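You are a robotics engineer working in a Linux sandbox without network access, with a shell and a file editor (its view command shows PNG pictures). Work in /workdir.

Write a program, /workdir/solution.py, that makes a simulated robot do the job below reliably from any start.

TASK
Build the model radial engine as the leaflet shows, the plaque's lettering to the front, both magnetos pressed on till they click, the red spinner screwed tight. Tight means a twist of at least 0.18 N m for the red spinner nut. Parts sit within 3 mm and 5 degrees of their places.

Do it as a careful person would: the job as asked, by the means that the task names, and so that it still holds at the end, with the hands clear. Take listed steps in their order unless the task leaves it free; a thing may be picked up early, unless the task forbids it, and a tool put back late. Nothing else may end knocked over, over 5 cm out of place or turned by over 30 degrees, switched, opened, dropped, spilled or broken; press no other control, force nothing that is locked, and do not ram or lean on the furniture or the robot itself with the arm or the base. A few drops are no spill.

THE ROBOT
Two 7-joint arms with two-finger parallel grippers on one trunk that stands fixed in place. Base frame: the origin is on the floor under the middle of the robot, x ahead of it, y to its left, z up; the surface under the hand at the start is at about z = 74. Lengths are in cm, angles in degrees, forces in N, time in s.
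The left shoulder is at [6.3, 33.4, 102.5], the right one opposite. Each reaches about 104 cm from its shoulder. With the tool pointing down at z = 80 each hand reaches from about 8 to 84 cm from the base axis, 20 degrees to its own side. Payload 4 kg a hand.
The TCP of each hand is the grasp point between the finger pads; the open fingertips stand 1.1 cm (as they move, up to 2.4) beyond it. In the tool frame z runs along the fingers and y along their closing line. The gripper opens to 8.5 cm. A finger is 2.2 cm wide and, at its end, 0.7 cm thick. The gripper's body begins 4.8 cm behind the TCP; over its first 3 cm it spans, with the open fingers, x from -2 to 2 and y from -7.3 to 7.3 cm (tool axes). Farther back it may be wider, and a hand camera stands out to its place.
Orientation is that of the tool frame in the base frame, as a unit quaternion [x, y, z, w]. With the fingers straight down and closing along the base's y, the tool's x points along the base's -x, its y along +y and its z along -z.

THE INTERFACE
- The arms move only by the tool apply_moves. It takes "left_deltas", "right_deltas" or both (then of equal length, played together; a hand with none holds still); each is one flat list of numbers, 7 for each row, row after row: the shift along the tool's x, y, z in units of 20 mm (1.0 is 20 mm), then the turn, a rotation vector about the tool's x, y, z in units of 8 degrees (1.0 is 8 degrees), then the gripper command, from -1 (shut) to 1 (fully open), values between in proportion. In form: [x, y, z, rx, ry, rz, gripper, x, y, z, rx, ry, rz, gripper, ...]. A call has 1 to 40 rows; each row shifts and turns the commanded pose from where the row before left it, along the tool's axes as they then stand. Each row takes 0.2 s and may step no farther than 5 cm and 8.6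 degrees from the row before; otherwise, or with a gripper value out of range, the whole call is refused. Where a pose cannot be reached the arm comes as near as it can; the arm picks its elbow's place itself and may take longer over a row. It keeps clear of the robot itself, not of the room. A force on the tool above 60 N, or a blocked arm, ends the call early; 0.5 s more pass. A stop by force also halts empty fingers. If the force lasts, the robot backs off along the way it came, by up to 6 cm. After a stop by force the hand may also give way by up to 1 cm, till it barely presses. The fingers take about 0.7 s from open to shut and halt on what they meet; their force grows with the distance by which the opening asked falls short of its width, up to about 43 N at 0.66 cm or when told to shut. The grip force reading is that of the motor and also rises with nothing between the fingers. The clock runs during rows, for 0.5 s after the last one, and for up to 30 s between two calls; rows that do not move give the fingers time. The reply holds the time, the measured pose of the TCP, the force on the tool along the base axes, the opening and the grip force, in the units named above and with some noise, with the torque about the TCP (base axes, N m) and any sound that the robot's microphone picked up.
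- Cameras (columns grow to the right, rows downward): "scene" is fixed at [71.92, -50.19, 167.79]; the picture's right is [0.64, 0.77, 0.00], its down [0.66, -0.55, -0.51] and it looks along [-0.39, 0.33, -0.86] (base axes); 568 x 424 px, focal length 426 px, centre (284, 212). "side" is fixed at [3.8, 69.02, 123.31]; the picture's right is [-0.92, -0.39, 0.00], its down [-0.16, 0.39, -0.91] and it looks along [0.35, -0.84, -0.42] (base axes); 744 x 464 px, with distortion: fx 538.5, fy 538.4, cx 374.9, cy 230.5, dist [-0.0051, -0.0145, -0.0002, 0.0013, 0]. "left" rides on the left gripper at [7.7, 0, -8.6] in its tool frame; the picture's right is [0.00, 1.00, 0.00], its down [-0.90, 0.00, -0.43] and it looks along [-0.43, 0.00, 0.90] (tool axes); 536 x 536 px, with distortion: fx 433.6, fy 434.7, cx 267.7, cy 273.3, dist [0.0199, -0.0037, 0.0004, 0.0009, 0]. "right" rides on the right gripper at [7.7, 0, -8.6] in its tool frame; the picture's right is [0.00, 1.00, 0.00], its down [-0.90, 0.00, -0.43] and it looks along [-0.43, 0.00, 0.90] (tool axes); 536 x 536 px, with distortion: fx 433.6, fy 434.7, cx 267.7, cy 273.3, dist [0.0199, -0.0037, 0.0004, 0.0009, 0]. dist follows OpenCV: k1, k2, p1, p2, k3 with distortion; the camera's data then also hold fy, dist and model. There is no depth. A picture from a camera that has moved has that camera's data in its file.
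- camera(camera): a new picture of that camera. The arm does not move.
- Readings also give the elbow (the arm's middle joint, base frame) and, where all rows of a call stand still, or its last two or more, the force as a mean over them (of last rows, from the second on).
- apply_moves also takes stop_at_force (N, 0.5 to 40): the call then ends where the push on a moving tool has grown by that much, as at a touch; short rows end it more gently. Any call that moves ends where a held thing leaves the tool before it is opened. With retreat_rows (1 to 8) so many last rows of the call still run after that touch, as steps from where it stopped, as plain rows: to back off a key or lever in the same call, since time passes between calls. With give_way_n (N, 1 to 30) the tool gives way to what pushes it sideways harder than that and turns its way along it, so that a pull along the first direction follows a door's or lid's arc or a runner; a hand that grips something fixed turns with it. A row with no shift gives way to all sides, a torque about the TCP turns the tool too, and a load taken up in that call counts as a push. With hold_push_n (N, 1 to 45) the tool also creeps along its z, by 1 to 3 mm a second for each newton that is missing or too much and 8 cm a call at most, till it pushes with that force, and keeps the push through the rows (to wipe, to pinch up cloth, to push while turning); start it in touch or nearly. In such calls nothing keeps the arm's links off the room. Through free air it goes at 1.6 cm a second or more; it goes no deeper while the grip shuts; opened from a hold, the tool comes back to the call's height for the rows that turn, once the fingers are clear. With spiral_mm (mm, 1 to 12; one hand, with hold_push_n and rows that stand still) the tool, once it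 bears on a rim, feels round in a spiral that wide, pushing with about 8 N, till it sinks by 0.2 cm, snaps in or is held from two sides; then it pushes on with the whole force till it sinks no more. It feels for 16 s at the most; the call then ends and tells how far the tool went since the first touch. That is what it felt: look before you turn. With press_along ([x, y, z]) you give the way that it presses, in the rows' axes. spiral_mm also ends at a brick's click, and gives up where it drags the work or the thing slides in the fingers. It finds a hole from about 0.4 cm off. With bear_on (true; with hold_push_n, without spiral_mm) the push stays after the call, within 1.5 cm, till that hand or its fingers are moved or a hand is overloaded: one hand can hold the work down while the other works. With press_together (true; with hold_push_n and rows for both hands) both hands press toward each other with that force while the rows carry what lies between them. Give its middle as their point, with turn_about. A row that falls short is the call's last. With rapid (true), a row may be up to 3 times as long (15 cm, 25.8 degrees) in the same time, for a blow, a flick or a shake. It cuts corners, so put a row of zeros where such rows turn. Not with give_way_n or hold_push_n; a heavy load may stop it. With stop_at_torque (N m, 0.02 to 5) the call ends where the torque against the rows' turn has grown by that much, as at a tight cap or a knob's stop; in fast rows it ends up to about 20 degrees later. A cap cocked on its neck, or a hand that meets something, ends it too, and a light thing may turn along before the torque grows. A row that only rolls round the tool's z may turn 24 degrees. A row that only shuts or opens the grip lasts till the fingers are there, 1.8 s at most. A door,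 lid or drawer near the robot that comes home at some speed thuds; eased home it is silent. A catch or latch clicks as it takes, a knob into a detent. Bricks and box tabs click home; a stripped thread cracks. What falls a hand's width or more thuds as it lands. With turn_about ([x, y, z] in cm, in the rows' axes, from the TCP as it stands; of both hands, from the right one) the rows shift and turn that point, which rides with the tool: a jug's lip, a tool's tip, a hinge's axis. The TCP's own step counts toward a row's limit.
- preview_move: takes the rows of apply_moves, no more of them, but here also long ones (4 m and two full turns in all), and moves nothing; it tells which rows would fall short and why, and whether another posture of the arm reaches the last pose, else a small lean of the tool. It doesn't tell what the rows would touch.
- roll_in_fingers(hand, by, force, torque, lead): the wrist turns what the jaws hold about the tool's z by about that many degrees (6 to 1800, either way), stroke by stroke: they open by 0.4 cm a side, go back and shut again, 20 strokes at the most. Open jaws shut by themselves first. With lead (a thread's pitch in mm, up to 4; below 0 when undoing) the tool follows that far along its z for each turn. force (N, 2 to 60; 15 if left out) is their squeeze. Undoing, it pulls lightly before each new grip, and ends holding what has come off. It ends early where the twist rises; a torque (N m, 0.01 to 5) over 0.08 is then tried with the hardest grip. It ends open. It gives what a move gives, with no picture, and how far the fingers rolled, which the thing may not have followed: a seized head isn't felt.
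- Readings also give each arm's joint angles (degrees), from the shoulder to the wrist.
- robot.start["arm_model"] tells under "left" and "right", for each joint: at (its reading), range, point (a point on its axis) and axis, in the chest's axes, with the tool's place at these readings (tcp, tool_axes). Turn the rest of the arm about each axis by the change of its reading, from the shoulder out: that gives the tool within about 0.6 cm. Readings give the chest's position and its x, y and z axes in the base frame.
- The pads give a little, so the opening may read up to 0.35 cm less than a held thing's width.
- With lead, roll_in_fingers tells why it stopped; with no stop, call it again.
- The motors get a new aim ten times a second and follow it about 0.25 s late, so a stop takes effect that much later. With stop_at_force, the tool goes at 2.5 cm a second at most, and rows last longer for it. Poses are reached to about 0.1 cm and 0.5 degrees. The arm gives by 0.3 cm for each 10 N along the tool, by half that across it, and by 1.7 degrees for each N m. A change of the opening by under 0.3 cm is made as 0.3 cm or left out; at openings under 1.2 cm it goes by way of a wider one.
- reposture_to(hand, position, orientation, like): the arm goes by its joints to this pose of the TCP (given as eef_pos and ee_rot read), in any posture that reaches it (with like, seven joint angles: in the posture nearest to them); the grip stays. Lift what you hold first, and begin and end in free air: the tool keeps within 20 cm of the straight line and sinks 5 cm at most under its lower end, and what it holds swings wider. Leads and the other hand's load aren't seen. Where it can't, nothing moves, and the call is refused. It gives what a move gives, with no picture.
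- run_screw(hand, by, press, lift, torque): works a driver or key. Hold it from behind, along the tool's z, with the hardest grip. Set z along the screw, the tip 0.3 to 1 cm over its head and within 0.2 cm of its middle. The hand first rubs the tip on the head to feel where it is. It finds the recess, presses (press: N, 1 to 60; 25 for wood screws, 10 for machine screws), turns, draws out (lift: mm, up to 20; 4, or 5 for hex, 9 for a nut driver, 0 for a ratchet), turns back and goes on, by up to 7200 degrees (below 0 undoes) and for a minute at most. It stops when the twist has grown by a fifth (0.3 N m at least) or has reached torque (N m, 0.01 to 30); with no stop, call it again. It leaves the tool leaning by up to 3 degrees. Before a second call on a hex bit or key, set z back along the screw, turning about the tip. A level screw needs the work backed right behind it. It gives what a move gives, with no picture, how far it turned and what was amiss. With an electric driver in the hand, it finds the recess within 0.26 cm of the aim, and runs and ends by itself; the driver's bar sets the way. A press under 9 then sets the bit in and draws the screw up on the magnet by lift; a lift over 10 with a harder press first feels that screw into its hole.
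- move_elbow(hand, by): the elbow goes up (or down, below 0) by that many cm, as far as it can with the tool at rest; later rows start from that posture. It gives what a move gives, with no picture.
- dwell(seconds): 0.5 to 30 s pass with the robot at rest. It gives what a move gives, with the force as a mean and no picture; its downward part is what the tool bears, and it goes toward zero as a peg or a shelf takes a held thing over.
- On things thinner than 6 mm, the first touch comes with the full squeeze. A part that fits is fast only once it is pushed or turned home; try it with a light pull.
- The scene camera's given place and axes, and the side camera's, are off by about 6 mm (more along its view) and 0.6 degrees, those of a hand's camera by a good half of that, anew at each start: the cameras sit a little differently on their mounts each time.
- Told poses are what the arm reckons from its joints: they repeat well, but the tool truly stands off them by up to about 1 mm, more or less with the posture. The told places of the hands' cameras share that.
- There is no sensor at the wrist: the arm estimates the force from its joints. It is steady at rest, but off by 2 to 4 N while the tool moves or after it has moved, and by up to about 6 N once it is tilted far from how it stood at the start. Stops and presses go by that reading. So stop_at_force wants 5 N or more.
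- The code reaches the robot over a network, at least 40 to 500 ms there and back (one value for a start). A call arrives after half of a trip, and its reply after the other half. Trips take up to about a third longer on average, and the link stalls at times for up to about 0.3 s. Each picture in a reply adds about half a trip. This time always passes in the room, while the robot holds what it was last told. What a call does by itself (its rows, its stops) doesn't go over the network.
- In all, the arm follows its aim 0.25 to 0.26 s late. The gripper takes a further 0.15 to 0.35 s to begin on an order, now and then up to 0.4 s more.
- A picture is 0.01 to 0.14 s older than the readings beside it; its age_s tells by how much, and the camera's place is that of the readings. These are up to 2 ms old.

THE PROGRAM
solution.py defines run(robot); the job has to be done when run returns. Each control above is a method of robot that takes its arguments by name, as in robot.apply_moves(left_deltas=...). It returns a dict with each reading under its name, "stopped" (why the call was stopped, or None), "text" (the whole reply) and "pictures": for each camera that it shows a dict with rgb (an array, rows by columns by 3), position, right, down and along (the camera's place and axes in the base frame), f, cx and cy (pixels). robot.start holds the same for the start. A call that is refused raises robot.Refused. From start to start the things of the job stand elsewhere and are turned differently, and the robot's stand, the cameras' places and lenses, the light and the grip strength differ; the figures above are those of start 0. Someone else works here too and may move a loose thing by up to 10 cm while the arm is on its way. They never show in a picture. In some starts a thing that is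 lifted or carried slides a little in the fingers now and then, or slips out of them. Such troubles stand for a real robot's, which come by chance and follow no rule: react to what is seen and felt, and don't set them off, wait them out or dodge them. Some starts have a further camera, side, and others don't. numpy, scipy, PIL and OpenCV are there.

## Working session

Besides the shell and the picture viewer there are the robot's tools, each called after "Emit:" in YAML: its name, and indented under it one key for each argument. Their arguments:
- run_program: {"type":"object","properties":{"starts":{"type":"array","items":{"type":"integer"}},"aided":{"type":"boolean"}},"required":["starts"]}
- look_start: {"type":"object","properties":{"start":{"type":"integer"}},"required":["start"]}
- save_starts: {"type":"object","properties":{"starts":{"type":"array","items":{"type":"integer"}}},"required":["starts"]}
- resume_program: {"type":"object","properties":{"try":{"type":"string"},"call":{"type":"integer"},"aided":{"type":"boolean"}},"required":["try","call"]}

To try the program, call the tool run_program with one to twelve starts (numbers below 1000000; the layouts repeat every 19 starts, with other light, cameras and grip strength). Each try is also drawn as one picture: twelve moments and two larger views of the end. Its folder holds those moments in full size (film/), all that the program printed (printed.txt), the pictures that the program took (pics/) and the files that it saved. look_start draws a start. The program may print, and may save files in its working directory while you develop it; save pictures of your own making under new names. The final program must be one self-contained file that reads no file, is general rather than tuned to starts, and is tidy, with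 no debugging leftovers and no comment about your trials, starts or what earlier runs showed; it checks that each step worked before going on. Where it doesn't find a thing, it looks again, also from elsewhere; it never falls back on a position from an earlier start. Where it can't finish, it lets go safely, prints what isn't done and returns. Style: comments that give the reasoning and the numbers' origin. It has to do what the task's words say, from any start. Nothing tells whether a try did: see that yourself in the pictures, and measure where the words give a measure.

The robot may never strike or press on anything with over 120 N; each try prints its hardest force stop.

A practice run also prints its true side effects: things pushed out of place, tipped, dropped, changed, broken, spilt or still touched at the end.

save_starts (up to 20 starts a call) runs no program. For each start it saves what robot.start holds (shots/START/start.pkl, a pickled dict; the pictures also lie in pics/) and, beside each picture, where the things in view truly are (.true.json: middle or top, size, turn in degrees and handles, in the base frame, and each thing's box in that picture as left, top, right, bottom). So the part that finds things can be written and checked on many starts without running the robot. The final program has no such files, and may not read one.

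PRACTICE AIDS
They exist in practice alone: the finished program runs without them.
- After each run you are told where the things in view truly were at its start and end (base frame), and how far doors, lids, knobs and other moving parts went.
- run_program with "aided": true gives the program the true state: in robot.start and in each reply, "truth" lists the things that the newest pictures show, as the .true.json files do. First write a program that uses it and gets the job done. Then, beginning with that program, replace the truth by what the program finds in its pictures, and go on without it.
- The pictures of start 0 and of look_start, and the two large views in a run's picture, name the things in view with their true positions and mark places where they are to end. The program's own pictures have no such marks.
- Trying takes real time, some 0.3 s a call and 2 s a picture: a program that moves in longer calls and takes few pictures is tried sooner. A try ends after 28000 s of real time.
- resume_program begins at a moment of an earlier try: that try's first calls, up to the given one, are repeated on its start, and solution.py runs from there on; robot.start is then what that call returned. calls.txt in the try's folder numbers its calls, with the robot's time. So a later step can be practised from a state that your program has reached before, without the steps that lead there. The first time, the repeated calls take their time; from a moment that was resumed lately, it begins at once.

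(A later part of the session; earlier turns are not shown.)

Emit:
run_program:
  starts: [42,43,44,45,46,47]

```text
start 42: the program ran to its end; ended at 571 s after 232 calls; force stops 0; side effects: none; picture: runs/018_start42/film.png
truly, at the start (base frame, cm): engine stand middle [49.1, -11.3, 83.9], turned 106.0 degrees; engine cylinder middle [38.3, 11.1, 75.4], turned 92.0 degrees; engine cylinder middle [44.2, 3.1, 76.3], turned -22.0 degrees; engine cylinder middle [46.6, 21.4, 76.3], turned 140.0 degrees; engine cylinder middle [53.5, 23.4, 76.3], turned 98.0 degrees; engine cylinder middle [56.2, 9.5, 76.3], turned -125.0 degrees; engine cylinder middle [62.9, 18.3, 76.3], turned 177.0 degrees; engine cylinder middle [49.8, 11.0, 76.3], turned 96.0 degrees; brass plaque middle [62.6, 9.5, 76.2], turned -90.0 degrees; cam gear middle [55.7, -39.5, 75.6], turned 85.0 degrees; front cover middle [58.3, -29.5, 76.3], turned -90.0 degrees; nose case middle [59.3, -46.6, 76.0], turned 88.0 degrees; thrust collar middle [50.9, -39.5, 75.4], turned -93.0 degrees; wooden propeller middle [70.2, -47.4, 75.5], turned 121.0 degrees; hub plate middle [44.1, -27.1, 75.3], turned 105.0 degrees; magneto middle [50.6, -28.5, 76.0], turned -90.0 degrees
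truly, at the end (base frame, cm): engine stand middle [49.1, -11.3, 83.9], turned 106.0 degrees; engine cylinder middle [38.3, 11.1, 75.4], turned 92.0 degrees; engine cylinder middle [44.2, 3.1, 76.3], turned -22.0 degrees; engine cylinder middle [46.6, 21.4, 76.3], turned 140.0 degrees; engine cylinder middle [53.5, 23.4, 76.3], turned 98.0 degrees; engine cylinder middle [56.2, 9.5, 76.3], turned -125.0 degrees; engine cylinder middle [62.9, 18.3, 76.3], turned 177.0 degrees; engine cylinder middle [49.8, 11.0, 76.3], turned 96.0 degrees; brass plaque middle [56.5, -9.2, 77.4], turned 106.0 degrees; cam gear middle [55.7, -39.5, 75.6], turned 85.0 degrees; front cover middle [58.3, -29.5, 76.3], turned -90.0 degrees; nose case middle [59.3, -46.6, 76.0], turned 88.0 degrees; thrust collar middle [50.9, -39.5, 75.4], turned -93.0 degrees; wooden propeller middle [70.2, -47.4, 75.5], turned 121.0 degrees; hub plate middle [44.1, -27.1, 75.3], turned 105.0 degrees; magneto middle [50.6, -28.5, 76.0], turned -90.0 degrees
102 plaque: it is not down on its seat
114 plaque: it is no longer where it was
177 plaque: it is not to be seen
229 plaque: it is not to be seen
229 Stopped: the plaque could not be fitted. Not fitted: 1 plaque, 7 cylinder, 1 cam gear, 1 front cover, 2 magneto, 1 nose case, 1 thrust collar, 1 propeller, 1 hub plate, 1 spinner.

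start 43: the program ran to its end; ended at 1593 s after 589 calls; force stops 0; side effects: engine cylinder on the floor; picture: runs/018_start43/film.png
truly, at the start (base frame, cm): engine stand middle [47.3, 8.6, 83.9], turned -103.0 degrees; engine cylinder middle [44.3, 48.2, 75.8], turned 110.0 degrees; engine cylinder middle [30.6, 30.1, 75.4], turned -59.0 degrees; engine cylinder middle [38.9, 26.3, 76.3], turned 169.0 degrees; engine cylinder middle [50.8, 46.6, 76.3], turned 44.0 degrees; engine cylinder middle [48.4, 37.6, 76.3], turned -174.0 degrees; engine cylinder middle [32.9, 43.6, 75.8], turned 44.0 degrees; engine cylinder middle [50.0, 26.4, 76.3], turned 138.0 degrees; brass plaque middle [57.1, 29.5, 76.2], turned -91.0 degrees; cam gear middle [50.3, -19.7, 75.6], turned 175.0 degrees; front cover middle [54.1, -12.1, 76.3], turned -92.0 degrees; nose case middle [54.6, -25.6, 76.0], turned -141.0 degrees; thrust collar middle [39.9, -5.3, 75.0], turned 73.0 degrees; wooden propeller middle [64.9, -22.6, 75.6], turned 101.0 degrees; hub plate middle [36.0, -11.1, 75.3], turned 130.0 degrees; magneto middle [46.4, -10.8, 76.0], turned -92.0 degrees
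truly, at the end (base frame, cm): engine stand middle [47.3, 8.6, 83.9], turned -103.0 degrees; engine cylinder middle [54.4, 11.8, 83.3], turned 38.0 degrees; engine cylinder middle [-38.1, 41.1, 1.3], turned 92.0 degrees; engine cylinder middle [44.9, 11.8, 83.3], turned 141.0 degrees; engine cylinder middle [47.0, 2.6, 83.3], turned -116.0 degrees; engine cylinder middle [43.7, 6.7, 84.6], turned -167.0 degrees; engine cylinder middle [52.2, 2.5, 83.3], turned -65.0 degrees; engine cylinder middle [49.7, 14.1, 83.3], turned 90.0 degrees; brass plaque middle [39.9, 10.3, 77.3], turned -103.0 degrees; cam gear middle [50.3, -19.7, 75.6], turned 175.0 degrees; front cover middle [54.1, -12.1, 76.3], turned -92.0 degrees; nose case middle [54.6, -25.6, 76.0], turned -141.0 degrees; thrust collar middle [39.9, -5.3, 75.0], turned 73.0 degrees; wooden propeller middle [64.9, -22.6, 75.6], turned 101.0 degrees; hub plate middle [36.0, -11.1, 75.3], turned 130.0 degrees; magneto middle [46.4, -10.8, 76.0], turned -92.0 degrees
144 cylinder: it slipped out of the fingers
279 cylinder: a finger landed on something
315 cylinder: it slipped out of the fingers
416 cylinder: it slipped out of the fingers
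479 cylinder: it is not to be seen
522 cylinder: it is no longer where it was
586 cylinder: it is not to be seen
586 Stopped: the cylinder could not be fitted. Not fitted: 1 cylinder, 1 cam gear, 1 front cover, 2 magneto, 1 nose case, 1 thrust collar, 1 propeller, 1 hub plate, 1 spinner.

start 44: the program ran to its end; ended at 1692 s after 620 calls; force stops 0; side effects: none; picture: runs/018_start44/film.png
truly, at the start (base frame, cm): engine stand middle [46.8, -5.0, 83.9], turned 84.0 degrees; engine cylinder middle [32.2, 24.2, 76.3], turned 18.0 degrees; engine cylinder middle [35.3, 33.0, 75.9], turned 65.0 degrees; engine cylinder middle [29.0, 8.5, 76.1], turned 39.0 degrees; engine cylinder middle [42.9, 33.6, 75.9], turned -132.0 degrees; engine cylinder middle [45.0, 19.0, 76.3], turned 81.0 degrees; engine cylinder middle [45.5, 6.3, 76.3], turned -1.0 degrees; engine cylinder middle [45.5, 26.8, 76.3], turned 1.0 degrees; brass plaque middle [52.6, 14.5, 76.2], turned -90.0 degrees; cam gear middle [44.8, -33.0, 75.6], turned -62.0 degrees; front cover middle [52.3, -22.3, 76.3], turned -104.0 degrees; nose case middle [48.3, -40.8, 76.0], turned -90.0 degrees; thrust collar middle [29.2, -43.5, 75.0], turned -55.0 degrees; wooden propeller middle [58.2, -43.8, 75.6], turned 112.0 degrees; hub plate middle [30.3, -19.9, 75.3], turned 44.0 degrees; magneto middle [40.6, -23.5, 76.0], turned -90.0 degrees
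truly, at the end (base frame, cm): engine stand middle [46.8, -5.0, 83.9], turned 84.0 degrees; engine cylinder middle [38.4, -4.1, 83.3], turned 174.0 degrees; engine cylinder middle [52.9, -1.8, 77.4], turned -159.0 degrees; engine cylinder middle [45.2, -10.7, 83.3], turned -83.0 degrees; engine cylinder middle [40.2, -9.1, 83.3], turned -134.0 degrees; engine cylinder middle [41.1, 0.4, 83.3], turned 123.0 degrees; engine cylinder middle [46.3, 1.0, 83.3], turned 71.0 degrees; engine cylinder middle [50.1, -2.6, 83.3], turned 20.0 degrees; brass plaque middle [54.4, -5.7, 77.3], turned 84.0 degrees; cam gear middle [44.8, -33.0, 75.6], turned -62.0 degrees; front cover middle [52.3, -22.3, 76.3], turned -104.0 degrees; nose case middle [48.3, -40.8, 76.0], turned -90.0 degrees; thrust collar middle [29.2, -43.5, 75.0], turned -55.0 degrees; wooden propeller middle [58.2, -43.8, 75.6], turned 112.0 degrees; hub plate middle [30.3, -19.9, 75.3], turned 44.0 degrees; magneto middle [40.6, -23.5, 76.0], turned -90.0 degrees
140 cylinder: it has fallen off
242 cylinder: it has swung in the fingers
262 cylinder: it slipped out of the fingers
433 cylinder: it is no longer where it was
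496 cylinder: it is not to be seen
553 cylinder: it is no longer where it was
617 cylinder: it is not to be seen
617 Stopped: the cylinder could not be fitted. Not fitted: 1 cylinder, 1 cam gear, 1 front cover, 2 magneto, 1 nose case, 1 thrust collar, 1 propeller, 1 hub plate, 1 spinner.

start 45: the program ran to its end; ended at 509 s after 227 calls; force stops 0; side effects: none; picture: runs/018_start45/film.png
truly, at the start (base frame, cm): engine stand middle [52.0, -9.1, 83.9], turned -84.0 degrees; engine cylinder middle [60.3, 7.0, 76.3], turned -178.0 degrees; engine cylinder middle [40.0, 19.0, 76.3], turned 0.0 degrees; engine cylinder middle [51.6, 4.4, 75.4], turned -175.0 degrees; engine cylinder middle [52.3, 11.8, 76.3], turned 144.0 degrees; engine cylinder middle [40.9, 9.7, 76.3], turned -136.0 degrees; engine cylinder middle [34.6, 33.6, 75.3], turned -162.0 degrees; engine cylinder middle [46.7, 25.3, 76.3], turned 113.0 degrees; brass plaque middle [57.6, 14.5, 76.2], turned -90.0 degrees; cam gear middle [53.1, -34.5, 75.6], turned -177.0 degrees; front cover middle [52.7, -24.1, 76.3], turned -88.0 degrees; nose case middle [53.4, -40.4, 76.0], turned -88.0 degrees; thrust collar middle [35.7, -44.0, 75.4], turned -135.0 degrees; wooden propeller middle [65.3, -35.1, 75.3], turned -89.0 degrees; hub plate middle [43.9, -41.8, 75.3], turned 27.0 degrees; magneto middle [43.4, -24.0, 76.0], turned -28.0 degrees
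truly, at the end (base frame, cm): engine stand middle [52.0, -9.1, 83.9], turned -84.0 degrees; engine cylinder middle [60.3, 7.0, 76.3], turned -178.0 degrees; engine cylinder middle [40.0, 19.0, 76.3], turned 0.0 degrees; engine cylinder middle [51.6, 4.4, 75.4], turned -175.0 degrees; engine cylinder middle [52.3, 11.8, 76.3], turned 144.0 degrees; engine cylinder middle [40.9, 9.7, 76.3], turned -136.0 degrees; engine cylinder middle [34.6, 33.6, 75.3], turned -162.0 degrees; engine cylinder middle [46.7, 25.3, 76.3], turned 113.0 degrees; brass plaque middle [44.4, -9.9, 77.4], turned -84.0 degrees; cam gear middle [53.1, -34.5, 75.6], turned -177.0 degrees; front cover middle [52.7, -24.1, 76.3], turned -88.0 degrees; nose case middle [53.4, -40.4, 76.0], turned -88.0 degrees; thrust collar middle [35.7, -44.0, 75.4], turned -135.0 degrees; wooden propeller middle [65.3, -35.1, 75.3], turned -89.0 degrees; hub plate middle [43.9, -41.8, 75.3], turned 27.0 degrees; magneto middle [43.4, -24.0, 76.0], turned -28.0 degrees
107 plaque: it has fallen off
171 plaque: it is not to be seen
224 plaque: it is not to be seen
224 Stopped: the plaque could not be fitted. Not fitted: 1 plaque, 7 cylinder, 1 cam gear, 1 front cover, 2 magneto, 1 nose case, 1 thrust collar, 1 propeller, 1 hub plate, 1 spinner.

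start 46: the program ran to its end; ended at 2311 s after 709 calls; force stops 0; side effects: none; picture: runs/018_start46/film.png
truly, at the start (base frame, cm): engine stand middle [35.3, -4.0, 83.9], turned 92.0 degrees; engine cylinder middle [35.4, 30.2, 76.2], turned -102.0 degrees; engine cylinder middle [26.5, 21.2, 76.3], turned -115.0 degrees; engine cylinder middle [29.3, 6.4, 76.3], turned -15.0 degrees; engine cylinder middle [44.5, 22.5, 76.3], turned -147.0 degrees; engine cylinder middle [50.3, 9.7, 76.3], turned 126.0 degrees; engine cylinder middle [44.2, 31.2, 76.3], turned -173.0 degrees; engine cylinder middle [37.2, 20.6, 76.3], turned 65.0 degrees; brass plaque middle [46.1, 14.0, 76.2], turned -91.0 degrees; cam gear middle [42.6, -30.4, 75.6], turned 163.0 degrees; front cover middle [43.3, -21.6, 76.3], turned 127.0 degrees; nose case middle [43.3, -40.8, 76.0], turned -90.0 degrees; thrust collar middle [28.7, -26.4, 75.4], turned -71.0 degrees; wooden propeller middle [57.8, -38.2, 75.1], turned -138.0 degrees; hub plate middle [25.1, -41.3, 75.3], turned 26.0 degrees; magneto middle [35.6, -23.5, 76.0], turned -90.0 degrees
truly, at the end (base frame, cm): engine stand middle [35.3, -4.0, 83.9], turned 92.0 degrees; engine cylinder middle [28.9, 0.4, 83.3], turned 131.0 degrees; engine cylinder middle [38.2, -1.3, 83.3], turned 28.0 degrees; engine cylinder middle [34.5, -10.0, 83.3], turned -75.0 degrees; engine cylinder middle [26.8, -4.4, 83.3], turned -178.0 degrees; engine cylinder middle [34.0, 1.8, 83.3], turned 80.0 degrees; engine cylinder middle [29.3, -9.0, 83.3], turned -126.0 degrees; engine cylinder middle [38.4, -6.5, 83.3], turned -23.0 degrees; brass plaque middle [42.9, -3.7, 77.3], turned 92.0 degrees; cam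 gear middle [32.9, -4.1, 85.3], turned -9.0 degrees; front cover middle [32.9, -4.2, 86.0], turned -88.0 degrees; nose case middle [32.9, -4.1, 88.5], turned 3.0 degrees; thrust collar middle [32.9, -4.1, 90.1], turned -67.0 degrees; wooden propeller middle [32.9, -4.1, 91.3], turned 91.0 degrees; hub plate middle [32.9, -4.1, 92.4], turned 135.0 degrees; magneto middle [33.0, -6.7, 87.6], turned 163.0 degrees
114 plaque: it has swung in the fingers
182 plaque: it has swung in the fingers
707 The engine is built.

start 47: the program ran to its end; ended at 183 s after 85 calls; force stops 0; side effects: none; picture: runs/018_start47/film.png
truly, at the start (base frame, cm): engine stand middle [62.1, -3.5, 83.9], turned -88.0 degrees; engine cylinder middle [43.8, 24.7, 76.1], turned 23.0 degrees; engine cylinder middle [49.6, 15.8, 76.3], turned -25.0 degrees; engine cylinder middle [49.0, 8.6, 76.3], turned 31.0 degrees; engine cylinder middle [43.1, 34.1, 75.3], turned 32.0 degrees; engine cylinder middle [67.4, 29.2, 76.3], turned -47.0 degrees; engine cylinder middle [73.2, 10.0, 76.3], turned 114.0 degrees; engine cylinder middle [61.5, 7.9, 76.3], turned 35.0 degrees; brass plaque middle [67.6, 14.5, 76.2], turned -90.0 degrees; cam gear middle [67.5, -34.4, 75.6], turned 82.0 degrees; front cover middle [66.0, -25.6, 76.3], turned -91.0 degrees; nose case middle [65.8, -41.9, 76.0], turned -91.0 degrees; thrust collar middle [51.5, -28.7, 75.4], turned -123.0 degrees; wooden propeller middle [73.9, -33.3, 75.6], turned -91.0 degrees; hub plate middle [50.8, -18.6, 74.8], turned 136.0 degrees; magneto middle [58.4, -24.5, 76.0], turned -91.0 degrees
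truly, at the end (base frame, cm): engine stand middle [62.1, -3.5, 83.9], turned -88.0 degrees; engine cylinder middle [43.8, 24.7, 76.1], turned 23.0 degrees; engine cylinder middle [49.6, 15.8, 76.3], turned -25.0 degrees; engine cylinder middle [49.0, 8.6, 76.3], turned 31.0 degrees; engine cylinder middle [43.1, 34.1, 75.3], turned 32.0 degrees; engine cylinder middle [67.4, 29.2, 76.3], turned -47.0 degrees; engine cylinder middle [73.2, 10.0, 76.3], turned 114.0 degrees; engine cylinder middle [61.5, 7.9, 76.3], turned 35.0 degrees; brass plaque middle [67.6, 14.5, 76.2], turned -90.0 degrees; cam gear middle [67.5, -34.4, 75.6], turned 82.0 degrees; front cover middle [66.0, -25.6, 76.3], turned -91.0 degrees; nose case middle [65.8, -41.9, 76.0], turned -91.0 degrees; thrust collar middle [51.5, -28.7, 75.4], turned -123.0 degrees; wooden propeller middle [73.9, -33.3, 75.6], turned -91.0 degrees; hub plate middle [50.8, -18.6, 74.8], turned 136.0 degrees; magneto middle [58.4, -24.5, 76.0], turned -91.0 degrees
82 Stopped: the right camera could not be calibrated. Not fitted: 1 plaque, 7 cylinder, 1 cam gear, 1 front cover, 2 magneto, 1 nose case, 1 thrust collar, 1 propeller, 1 hub plate, 1 spinner.
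```

```bash
cd /workdir; ls; ls runs | tail -20; wc -l src/*.py; cat /tmp/t.sh; cat build.sh
```

```text
build.sh
pics
runs
shots
solution.py
src
start0
v
009_start19
010_start19
011_start19
012_start38
013_start38
014_start38
015_start38
016_start19
016_start39
016_start40
017_start19
017_start39
017_start40
017_start41
018_start42
018_start43
018_start44
018_start45
018_start46
018_start47
    38 src/base0.py
    55 src/base1.py
    89 src/dev.py
    66 src/exp1.py
    17 src/exp2.py
    69 src/exp3.py
    66 src/exp4.py
    63 src/exp5.py
    56 src/exph.py
   101 src/log.py
   243 src/p10_geo.py
   218 src/p20_parts.py
   209 src/p30_view.py
   248 src/p40_find.py
   166 src/p50_hand.py
   198 src/p60_plan.py
   506 src/p70_job.py
    31 src/util.py
  2439 total
#!/bin/bash
# usage: t.sh run from to
awk -v a=$2 -v b=$3 '$1>=a && $1<=b' /workdir/runs/$1/trace.txt | grep -v -e 'reposture_to $' -e 'pic [0-9]* look_at' -e ' examine ' -e '^[0-9]* [0-9]*s     pick ' | sed -e 's/  */ /g' -e 's/\[ /[/g' -e 's/-0\. /0 /g' -e 's/ 0\. / 0 /g' -e 's/measure_//' -e 's/apply_moves //' -e 's/^\([0-9]*\) [0-9]*s/\1/' | cut -c1-${4:-150}
#!/bin/sh
cd /workdir; cat src/p[0-9]*.py $1 > solution.py
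```

```bash
cd /workdir; cat src/p10_geo.py src/p20_parts.py
```

```text
import collections
import contextlib
import copy
import functools
import itertools

import cv2
import numpy as np
from scipy import ndimage
from scipy.spatial.transform import Rotation

# ---------------------------------------------------------------------------
# Geometry: lengths in cm, angles in degrees, poses as 4 x 4 matrices
# ---------------------------------------------------------------------------

X, Y, UP = np.eye(3)
norm = np.linalg.norm
inv = np.linalg.inv


def unit(v):
    return v / np.maximum(norm(v, axis=-1, keepdims=True), 1e-9)


def most(v):
    """The largest of each three coordinates."""
    return np.maximum(np.maximum(v[..., 0], v[..., 1]), v[..., 2])


def wrap(angle, period=360):
    return (angle + period / 2) % period - period / 2


def rot(vector):
    return Rotation.from_rotvec(np.array(vector, float), degrees=True).as_matrix()


def rotvec(R):
    return Rotation.from_matrix(R[:3, :3]).as_rotvec(degrees=True)


def flat(angle):
    """The level unit vector(s) at this bearing."""
    a = np.radians(angle)
    return np.stack([np.cos(a), np.sin(a), 0 * a], -1)


def bearing(v):
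    return np.degrees(np.arctan2(v[..., 1], v[..., 0]))


def swing(a, b):
    """The shortest rotation vector that takes direction a to direction b."""
    axis = np.cross(a, b)
    return unit(axis) * np.degrees(np.arctan2(norm(axis), np.dot(a, b)))


def angle(a, b):
    return np.degrees(np.arctan2(norm(np.cross(a, b), axis=-1), (a * b).sum(-1)))


def pose(p=(0, 0, 0), R=np.eye(3)):
    T = np.eye(4)
    T[:3, :3], T[:3, 3] = R, p
    return T


def turn(vector):
    return pose(R=rot(vector))


def shifted(T, by):
    return pose(T[:3, 3] + by, T[:3, :3])


def turned(T, vector):
    """T turned about its own origin; the vector is in the outer frame."""
    return pose(T[:3, 3], rot(vector) @ T[:3, :3])


def apply(T, points):
    return np.asarray(points) @ T[:3, :3].T + T[:3, 3]


def apart(A, B):
    return norm(A[:3, 3] - B[:3, 3])


def grid(*axes):
    return np.stack(np.meshgrid(*axes, indexing="ij"), -1).reshape(-1, len(axes)).astype(float)


def span(a, b, step):
    """From a to b, both included, in steps of at most this size."""
    return np.linspace(a, b, int(np.ceil(abs(b - a) / step - 1e-6)) + 1)


class Shape:
    """A rigid thing: the edges and colours that show in a picture, and its solid."""

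    def __init__(self, spacing=0.15):
        self.spacing = spacing
        self.edges = np.zeros((0, 7))  # point, direction and weight of samples on sharp edges
        self.bevels = np.zeros((0, 12))  # point, the two faces' normals, radius, weights as outline and as crease
        self.hoops = np.zeros((0, 9))  # centre, axis, radius, taper and weight of circles on round faces
        self.hull = np.zeros((0, 3))  # points that may touch the ground
        self.paints = []  # (colour, points)
        self.solids = []  # functions: points -> distance outside the solid
        self.crispness = 1.0  # how well its edges show, compared with those of most parts
        self.sketches = {}

    def enclose(self, points):
        self.hull = np.r_[self.hull, points]
        self.half = np.ptp(self.hull, axis=0) / 2
        self.middle = self.hull.min(0) + self.half
        self.radius = norm(self.hull - self.middle, axis=1).max()

    def distance(self, points):
        return np.min([solid(points) for solid in self.solids], axis=0)

    def distance_at(self, T, points):
        """The same for the shape at pose T; from 2 cm on, it is the distance from its bounding box."""
        local = (points - T[:3, 3]) @ T[:3, :3]
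        distance = most(np.abs(local - self.middle) - self.half)
        near = distance < 2
        if near.any():
            distance[near] = self.distance(local[near])
        return distance

    def dots(self, a, b, spacing=None):
        a, b = np.array(a, float), np.array(b, float)
        n = max(1, round(norm(b - a) / (spacing or self.spacing)))
        return a + np.outer((np.arange(n) + 0.5) / n, b - a)

    def line(self, a, b, weight=1.0, spacing=None):
        points = self.dots(a, b, spacing)
        self.edges = np.r_[self.edges, np.c_[points, [[*unit(np.subtract(b, a)), weight]] * len(points)]]

    def loop(self, corners, **how):
        for a, b in zip(corners, np.roll(corners, -1, axis=0)):
            self.line(a, b, **how)

    def ring(self, radius, z, frame=np.eye(4), weight=1.0):
        n = int(np.clip(2 * np.pi * radius / self.spacing, 20, 72))
        a = np.arange(n) * 360 / n
        rows = np.c_[apply(frame, radius * flat(a) + z * UP), flat(a + 90) @ frame[:3, :3].T, [weight] * n]
        self.edges = np.r_[self.edges, rows]

    def lathe(self, profile, frame=np.eye(4), bore=0.0, weight=1.0):
        """A turned body; the profile lists (radius, z) with rising z."""
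        radii, heights = np.array(profile, float).T
        back = inv(frame)
        for (r0, z0), (r1, z1) in zip(profile, profile[1:]):
            if z1 - z0 > self.spacing / 2:
                self.hoops = np.r_[self.hoops, [[*apply(frame, UP * z), *frame[:3, 2], r, (r1 - r0) / (z1 - z0), weight]
                                                for r, z in self.dots((r0, z0), (r1, z1))]]
        for r, z in profile:
            self.enclose(apply(frame, flat(np.arange(0, 360, 22.5)) * r + UP * z))

        def solid(points):
            p = apply(back, points)
            r, z = np.hypot(p[..., 0], p[..., 1]), p[..., 2]
            out = np.maximum(r - np.interp(z, heights, radii), np.maximum(heights[0] - z, z - heights[-1]))
            return np.maximum(out, bore - r) if bore else out
        self.solids.append(solid)

    def dome(self, profile):
        """Rings at a profile's bends, which show only where they are the outline."""
        a = np.arange(0, 360, 7.5)
        for before, here, after in zip(profile, profile[1:], profile[2:]):
            faces = [flat(a) * dz - UP * dr for dr, dz in unit(np.diff([before, here, after], axis=0))]
            self.bevels = np.r_[self.bevels, np.c_[flat(a) * here[0] + UP * here[1], faces[0], faces[1], [(0, 1, 0)] * len(a)]]

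    def box(self, xs, ys, zs, bevel=0.0, weights=(0, 0)):
        """A box with rounded edges, which count with these weights as its outline and inside it."""
        corners = grid(xs, ys, zs)
        middle, half = corners.mean(0), np.ptp(corners, axis=0) / 2 - bevel
        for a, b in itertools.combinations(grid(*[(-1, 1)] * 3), 2):
            if any(weights) and np.count_nonzero(a != b) == 1:
                points = self.dots(middle + a * half, middle + b * half)
                self.bevels = np.r_[self.bevels, np.c_[points, [[*np.diag(a)[a == b].ravel(), bevel, *weights]] * len(points)]]
        self.enclose(corners)

        def solid(points):
            out = np.abs(points - middle) - half
            return norm(np.maximum(out, 0), axis=-1) + np.minimum(most(out), 0) - bevel
        self.solids.append(solid)

    def paint(self, colour, points):
        self.paints.append((colour, np.array(points, float)))

    def paint_rings(self, colour, rings, frame=np.eye(4)):
        around = flat(np.arange(0, 360, 30.0))
        self.paint(colour, apply(frame, np.concatenate([around * r + UP * z for r, z in rings])))

    def add(self, other, T, drawn):
        """Take in another shape: its solid and colours, and if drawn also its sharp edges."""
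        self.enclose(apply(T, other.hull))
        self.paints += [(colour, apply(T, points)) for colour, points in other.paints]
        self.sketches = {}
        if drawn:
            points, runs, weights = np.split(other.edges, [3, 6], axis=1)
            self.edges = np.r_[self.edges, np.c_[apply(T, points), runs @ T[:3, :3].T, weights]]
        self.solids.append(lambda points: other.distance_at(T, points))

    def unhidden(self, points, eye):
        """Which points the shape does not hide from an eye (both in its own frame)."""
        rays = points[:, None] + unit(eye - points)[:, None] * np.geomspace(0.12, 2 * self.radius, 24)[:, None]
        return self.distance(rays).min(1, initial=1) > -0.025

    def outlines(self, eye):
        """Samples, like those of self.edges, on all lines that the shape draws for an eye."""
        core, one, other, (bevel, outer, inner) = *np.split(self.bevels[:, :9], 3, axis=1), self.bevels[:, 9:].T
        a, b = ((face * (eye - core)).sum(1, keepdims=True) for face in (one, other))
        normal = unit(np.where(a * b < 0, np.abs(b) * one + np.abs(a) * other, one + other))
        weight = np.where(a * b < 0, outer[:, None], inner[:, None] * (a > 0))
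        rows = [self.edges, np.c_[core + bevel[:, None] * normal, unit(np.cross(one, other)), weight]]
        centre, axis, radius, taper, weight = np.split(self.hoops, [3, 6, 7, 8], axis=1)
        height = ((eye - centre) * axis).sum(1, keepdims=True)
        out = eye - centre - height * axis
        cosine = np.clip((radius + taper * height) / (norm(out, axis=1, keepdims=True) + 1e-9), -1, 1)
        for side in (-1, 1):  # the two places on each hoop at which the line of sight grazes the face
            spoke = cosine * unit(out) + side * np.sqrt(1 - cosine ** 2) * np.cross(axis, unit(out))
            rows.append(np.c_[centre + radius * spoke, unit(axis + taper * spoke), weight * (np.abs(cosine) < 1)])
        return np.concatenate(rows)

    def contours(self, eye):
        """Those of the outlines that show."""
        rows = self.outlines(eye)
        rows = rows[rows[:, 6] > 0]
        return rows[self.unhidden(rows[:, :3], eye)]

    def sketch(self, eye):
        """Thinned contours and the paints that show, kept for each of some 200 directions of view."""
        key = tuple(np.round(unit(eye - self.middle) * 4))
        if key not in self.sketches:
            eye = self.middle + unit(np.array(key)) * 35
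            rows = self.contours(eye)
            paints = [(colour, points[self.unhidden(points, eye)]) for colour, points in self.paints]
            self.sketches[key] = rows[::1 + len(rows) // 160], [paint for paint in paints if len(paint[1])]
        return self.sketches[key]


# ---------------------------------------------------------------------------
# The kit and the gripper. Sizes are measured on calibrated close-up pictures.
# ---------------------------------------------------------------------------

BENCH = 74.0  # the bench top, as the task states
BOARD = 0.9  # thickness of the two wooden boards on which the kit is laid out

# The stand's frame: origin on the bench under the shaft, x toward the plaque, z up.
DECK, GROOVE_X, GROOVE_TOP = 1.73, 10.08, 2.6
CASE_TOP, CASE_FACE, SLOT_FLOOR, SLOT_BACK = 10.54, 3.68, 7.93, 2.97
SLOTS = 180 + np.arange(7) * 360 / 7
STUD_Y, STUD_TOP, SHAFT_TOP = 2.57, 13.27, 19.9
BORE = 0.415


def fingertip(gap):
    """How far the fingertips stand beyond the TCP: they swing on 5.7 cm links, from 1.1 (open) to 2.4 (shut)."""
    return np.sqrt(5.715 ** 2 - (gap / 2 - 0.55) ** 2) - 3.27


def finger_boxes(gap, margin=0.0):
    """Corners of boxes around each finger's pad, its backing and its joint, in the tool's frame."""
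    tip, m = fingertip(gap), margin
    return [grid([-wide - m, wide + m], [side * (gap / 2 - m), side * (gap / 2 + thick + m)], [tip - high, tip - low + m])
            for side in (-1, 1) for wide, thick, low, high in ((1.1, 0.7, 0, 3.8), (1.1, 1.35, 0.7, 4), (1.4, 3.1, 4, 5.5))]


def stand_shape():
    s = Shape(0.2)
    s.box([-6.5, 11.3], [-6.5, 6.5], [0, DECK])
    for z in (0, DECK):
        s.loop([(-6.5, -6.5, z), (11.3, -6.5, z), (11.3, 6.5, z), (-6.5, 6.5, z)], spacing=0.5)
    s.box([GROOVE_X - 0.5, GROOVE_X + 0.5], [-3.15, 3.15], [DECK, GROOVE_TOP])
    for x, y in ((0.21, 2.85), (0.49, 3.15)):
        s.loop([(GROOVE_X + i * x, j * y, GROOVE_TOP) for i, j in ((-1, -1), (1, -1), (1, 1), (-1, 1))], spacing=0.3)
    corner = CASE_FACE * np.tan(np.pi / 7)
    half = [(SLOT_BACK, 1.17), (3.51, 1.17), (3.51, 0.87), (CASE_FACE, 0.87), (CASE_FACE, corner)]
    face = [(x, -y, CASE_TOP) for x, y in half[-2::-1]] + [(x, y, CASE_TOP) for x, y in half]
    s.loop(np.concatenate([apply(turn(UP * a), face) for a in SLOTS]))
    for a in SLOTS:
        for end in ((CASE_FACE, -corner, 7.5), (CASE_FACE, corner, CASE_TOP)):
            s.line(*apply(turn(UP * a), [end, (CASE_FACE, corner, 7.5)]), spacing=0.3)
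    s.solids.append(lambda p: np.maximum((p @ flat(SLOTS).T).max(-1) - CASE_FACE,
                                         np.maximum(p[..., 2] - CASE_TOP, 7.5 - p[..., 2])))
    s.lathe([(2.4, DECK), (2.4, 2.1), (1.5, 2.2), (1.5, 6.4), (3.2, 6.5), (3.2, 7.5)], weight=0)
    for y, top in ((0, SHAFT_TOP), (-STUD_Y, STUD_TOP), (STUD_Y, STUD_TOP)):
        s.lathe([(0.4, CASE_TOP), (0.4, top - 0.25), (0.29, top)], pose(Y * y))
        s.ring(0.29, top, pose(Y * y))
    s.paint_rings("slate", [(1.5, CASE_TOP), (2.5, CASE_TOP)])
    s.paint("walnut", grid(span(-5.7, 10.5, 1.5), span(-5.7, 5.7, 1.5), [DECK]))
    s.paint("brass", grid([GROOVE_X - 0.35, GROOVE_X + 0.35], span(-3, 3, 0.5), [GROOVE_TOP]))
    return s


def board_shape():
    s = Shape(0.7)
    s.box([-14.95, 14.95], [-12.95, 12.95], [0, BOARD], 0, (1, 0.3))
    s.paint("wood", grid(span(-14, 14, 4), span(-12, 12, 4), [BOARD]))
    return s


def plain_box(xs, ys, zs):
    s = Shape()
    s.box(xs, ys, zs)
    return s


def drum(radius, low, high):
    """Corners round an upright cylinder."""
    return np.concatenate([flat(np.arange(0, 360, 30.0)) * radius + UP * z for z in span(low, high, 2)])


def cylinder_shape(ft=0.225, fw=0.971, fz=1.256, fb=-0.003, neck=0.661, b0=0.816, b1=3.42, rb=1.134, rh=1.269, r0=4.804, r1=5.846, ry0=0.332, ry1=1.121, rz0=-0.472, rz1=1.442, rbev=0.255, cap=6.005, cy0=0.454, cy1=1.008, cz0=-0.26, cz1=1.227, py0=0.294, pz0=1.293, py1=0.73, pz1=1.325, t0=0.768, t1=0.948, ty0=0.127, ty1=0.402, tz=1.45, pr=0.123):
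    """Origin in the back of the flange, x along the barrel, the push rods toward z."""
    s = Shape(0.14)
    s.box([0, ft], [-fw, fw], [-fz, fz], fb, (2, 2))
    axis = turn(Y * 90)
    s.lathe([(neck, ft), (neck, b0)], axis, weight=0.5)
    s.lathe([(rb, b0), (rb, b1)], axis, weight=0.6)  # the fins make a ragged outline
    s.lathe([(rh, b1), (rh, r0)], axis, weight=0.6)
    s.ring(rb, b0, axis, 0.4)
    for side in (-1, 1):
        s.box([r0, r1], [side * ry0, side * ry1], [rz0, rz1], rbev, (0.8, 0))  # rocker box
        s.box([r1, cap], [side * cy0, side * cy1], [cz0, cz1], 0.04, (1.2, 0))  # its dark lid
        s.box([t0, t1], [side * ty0, side * ty1], [0.9, tz], 0.03, (1.2, 0))  # tappet
        foot, head = np.array([t1, side * py0, pz0]), np.array([r0, side * py1, pz1])
        s.lathe([(pr, 0), (pr, norm(head - foot))], pose(foot, rot(swing(UP, head - foot))))
    s.paint_rings("black", [(rb, x) for x in (1.1, 1.7, 2.3, 2.9)], axis)
    s.paint("steel", np.r_[grid([5.1, 5.3, 5.5], [-0.85, -0.6, 0.6, 0.85], [rz0, rz1]), grid([5.1, 5.5], [-ry1, ry1], [0, 0.5, 1])])
    return s


def plaque_shape():
    """Origin in the middle of its lower edge, the lettering toward x."""
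    s = Shape(0.2)
    s.box([-0.15, 0.15], [-2.8, 2.8], [0, 2.7])
    for x, y in grid([-0.15, 0.15], [-2.8, 2.8]):
        s.line((x, y, 0.3), (x, y, 2.7), 2)
        s.line((x, 0, 2.7), (x, y, 2.7))
        s.line((x, 0, 0), (x, y, 0), 0.2)  # mostly hidden by rails or groove
        for z in (0, 2.7):
            s.line((0, y, z), (0.6 * x, y, z), 1.5, 0.05)
    s.paint("brass", grid([-0.15, 0.15], span(-2.5, 2.5, 0.5), [1.3, 1.9, 2.5]))
    s.paint("brass", grid([0], span(-2.6, 2.6, 0.3), [2.7]))
    return s


def turned_shape(profile, rings, paints, bore=BORE):
    """A round part: origin in the middle of its foot. Rings and paints are given as (radius, z)."""
    s = Shape()
    s.lathe(profile, bore=bore)
    for ring in rings:
        s.ring(*ring)
    if bore:
        s.ring(bore, 0, weight=2)
        s.ring(bore, profile[-1][1], weight=2)
    for colour, places in paints.items():
        s.paint_rings(colour, places)
    return s


def washer_shape(radius, height, colour, bore=BORE):
    middle = (radius + BORE) / 2
    rims = [(radius, 0), (radius, height)]
    return turned_shape(rims, rims, {colour: [(middle, 0), (middle, height)] + [(radius, height / 2)] * (colour == "brass")}, bore)


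def gear_shape(r=1.89, h=0.77, hub=0.78, top=1.4, bore=BORE):
    profile = [(r, 0), (r, h), (hub, h + 0.01), (hub, top)]
    s = turned_shape(profile, profile[2:], {"brass": [(1.0, h), (1.5, h), (0.6, top), (1.2, 0)]}, bore)
    for rim in profile[:2]:
        s.ring(*rim, weight=0.4)  # the teeth make a ragged outline
    return s


def cover_shape(lip=3.6, r=3.43, h=1.83, boss=1.47, top=2.8, hy=STUD_Y, hr=0.41, bore=BORE):
    profile = [(lip, 0), (lip, 0.3), (r, 0.31), (r, h), (boss, h + 0.01), (boss, top)]
    s = turned_shape(profile, profile[:1] + profile[3:], {"slate": [(1.0, top), (2.0, h), (3.2, h), (3.2, 0)]}, bore)
    for y in (-hy, hy):
        s.ring(hr, h, pose(Y * y), 2)
    return s


def nose_shape(r=1.5, h=0.87, rt=1.09, top=2.2, bore=BORE):
    return turned_shape([(r, 0), (r, h), (rt, top)], [(r, 0), (rt, top)], {"steel": [(0.72, top), (1.0, 0)]}, bore)


def magneto_shape(r=0.9, h=1.54, rc=0.86, sh=1.99, top=2.2):
    return turned_shape([(r, 0), (r, h), (rc, h + 0.01), (rc, sh), (0.65, (sh + top) / 2 + 0.03), (0.2, top)],
                        [(r, 0), (r, h), (rc, sh)],
                        {"black": [(r, 0.4), (r, 0.9)], "maroon": [(0.3, top), (rc, sh), (rc, 1.6)]}, 0)


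def spinner_shape(r=1.368, h=0.9, r0=1.353, r1=1.321, r2=1.231, r3=1.09, r4=0.887, r5=0.627, r6=0.389, top=3.2):
    dome = [(r0, h + 0.01), (r1, 1.4), (r2, 1.85), (r3, 2.25), (r4, 2.6), (r5, 2.9), (r6, 3.1), (0.05, top)]
    s = turned_shape([(r, 0), (r, h)] + dome, [(r, 0), (0.4, 0)], {"red": dome[:-1] + [(r, 0.3), (1.0, 0)]}, 0)
    s.dome([(r, 0), (r, h), (r0, h + 0.01)])
    s.dome(dome)
    return s


def propeller_shape(w0=0.71, w1=0.75, w2=1.14, w3=0.97, w4=0.68, d0=0.32, d1=0.5, d2=0.54, d3=0.25, d4=0.2, zc=0.71, bore=BORE):
    """The blades lie along y."""
    s = washer_shape(1.4, 1.4, "brown", bore)
    s.crispness = 0.6  # rounded wood on wood
    stations = [(1.4, w0, d0), (3.2, w1, d1), (6.5, w2, d2), (10.5, w3, d3), (11.8, w4, d4), (12.5, 0.15, 0)]
    for side in (-1, 1):
        for edge in (-1, 1):
            rim = [(side * edge * wide, side * y, zc - edge * rise) for y, wide, rise in stations]
            s.enclose(rim)
            for a, b in zip(rim, rim[1:]):
                s.line(a, b, 0.7, 0.4)
        s.paint("brown", grid([-0.3, 0.3], side * span(2, 11, 0.7), [0.9]))
        s.paint("yellow", grid([-0.25, 0, 0.25], side * span(11.55, 12.05, 0.15), [0.9]))
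    s.solids.append(lambda p: np.maximum((np.abs(p - UP * 0.7) - [0.9, 12.5, 0.2]).max(-1), 0.5 - np.abs(p[..., 1])))
    return s


# The parts in the leaflet's order, with their seats in the stand's frame.
SEATS = {"plaque": [pose([GROOVE_X, 0, 1.95])],
         "cylinder": [turn(UP * a) @ pose([3.12, 0, 9.2]) for a in SLOTS],
         "cam gear": [pose(UP * 10.56)],
         "front cover": [pose(UP * 10.56)],
         "magneto": [pose([0, y, 12.36]) for y in (-STUD_Y, STUD_Y)],
         "nose case": [pose(UP * 13.36)],
         "thrust collar": [pose(UP * 15.56)],
         "propeller": [pose(UP * 16.56)],
         "hub plate": [pose(UP * 17.96)],
         "spinner": [pose(UP * 18.76)]}
STAND, RAILS = stand_shape(), plain_box([-0.75, 0.75], [-1.9, 1.9], [0, 0.9])  # the plaque starts between two rails
BLADES = plain_box([-1.2, 1.2], [-12.5, 12.5], [-1, 1.25])  # the room that the hands leave the fitted propeller
SHAPES = {"stand": STAND, "board": board_shape(), "plaque": plaque_shape(), "cylinder": cylinder_shape(), "cam gear": gear_shape(), "front cover": cover_shape(),
          "magneto": magneto_shape(), "nose case": nose_shape(), "thrust collar": washer_shape(1.0, 1.0, "brass"),
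          "propeller": propeller_shape(), "hub plate": washer_shape(1.4, 0.8, "steel"), "spinner": spinner_shape()}


def box_points(corners, step):
    """Points on the faces of an upright box."""
    low, high = corners.min(0), corners.max(0)
    points = grid(*(span(a, b, step) for a, b in zip(low, high)))
    return points[(np.isclose(points, low) | np.isclose(points, high)).any(1)]


# The knuckles, the box behind the hand, the camera with its stalk, the white sensor head and the wrist.
BODY = np.concatenate(
    [box_points(grid(*box), 1.0) for box in (
        ([-2, 2], [-6.3, 6.3], [-9.5, -6]), ([-2, 2], [-5.3, 5.3], [-6, -4.75]), ([-5.4, -2.7], [-1.6, 1.6], [-12, -8.3]),
        ([6.3, 9.5], [-1.4, 1.4], [-11.5, -8.4]), ([3.5, 6.5], [-0.5, 0.5], [-12, -10.4]), ([3.5, 7.8], [-4.5, 4.5], [-16.5, -14.2]))]
    + [3.9 * flat(np.arange(0, 360, 20.0)) - UP * z for z in (10.2, 12, 14, 17, 20, 24, 28)])


@functools.lru_cache(None)
def finger_points(shut, wide):
    """Points on the open fingers, and on the tips of the shut ones."""
    tips = np.concatenate([box_points(corners, 0.4) for corners in finger_boxes(shut)])
    return np.concatenate([box_points(corners, 0.55) for corners in finger_boxes(wide)] + [tips[tips[:, 2] > fingertip(shut) - 0.8]])
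```

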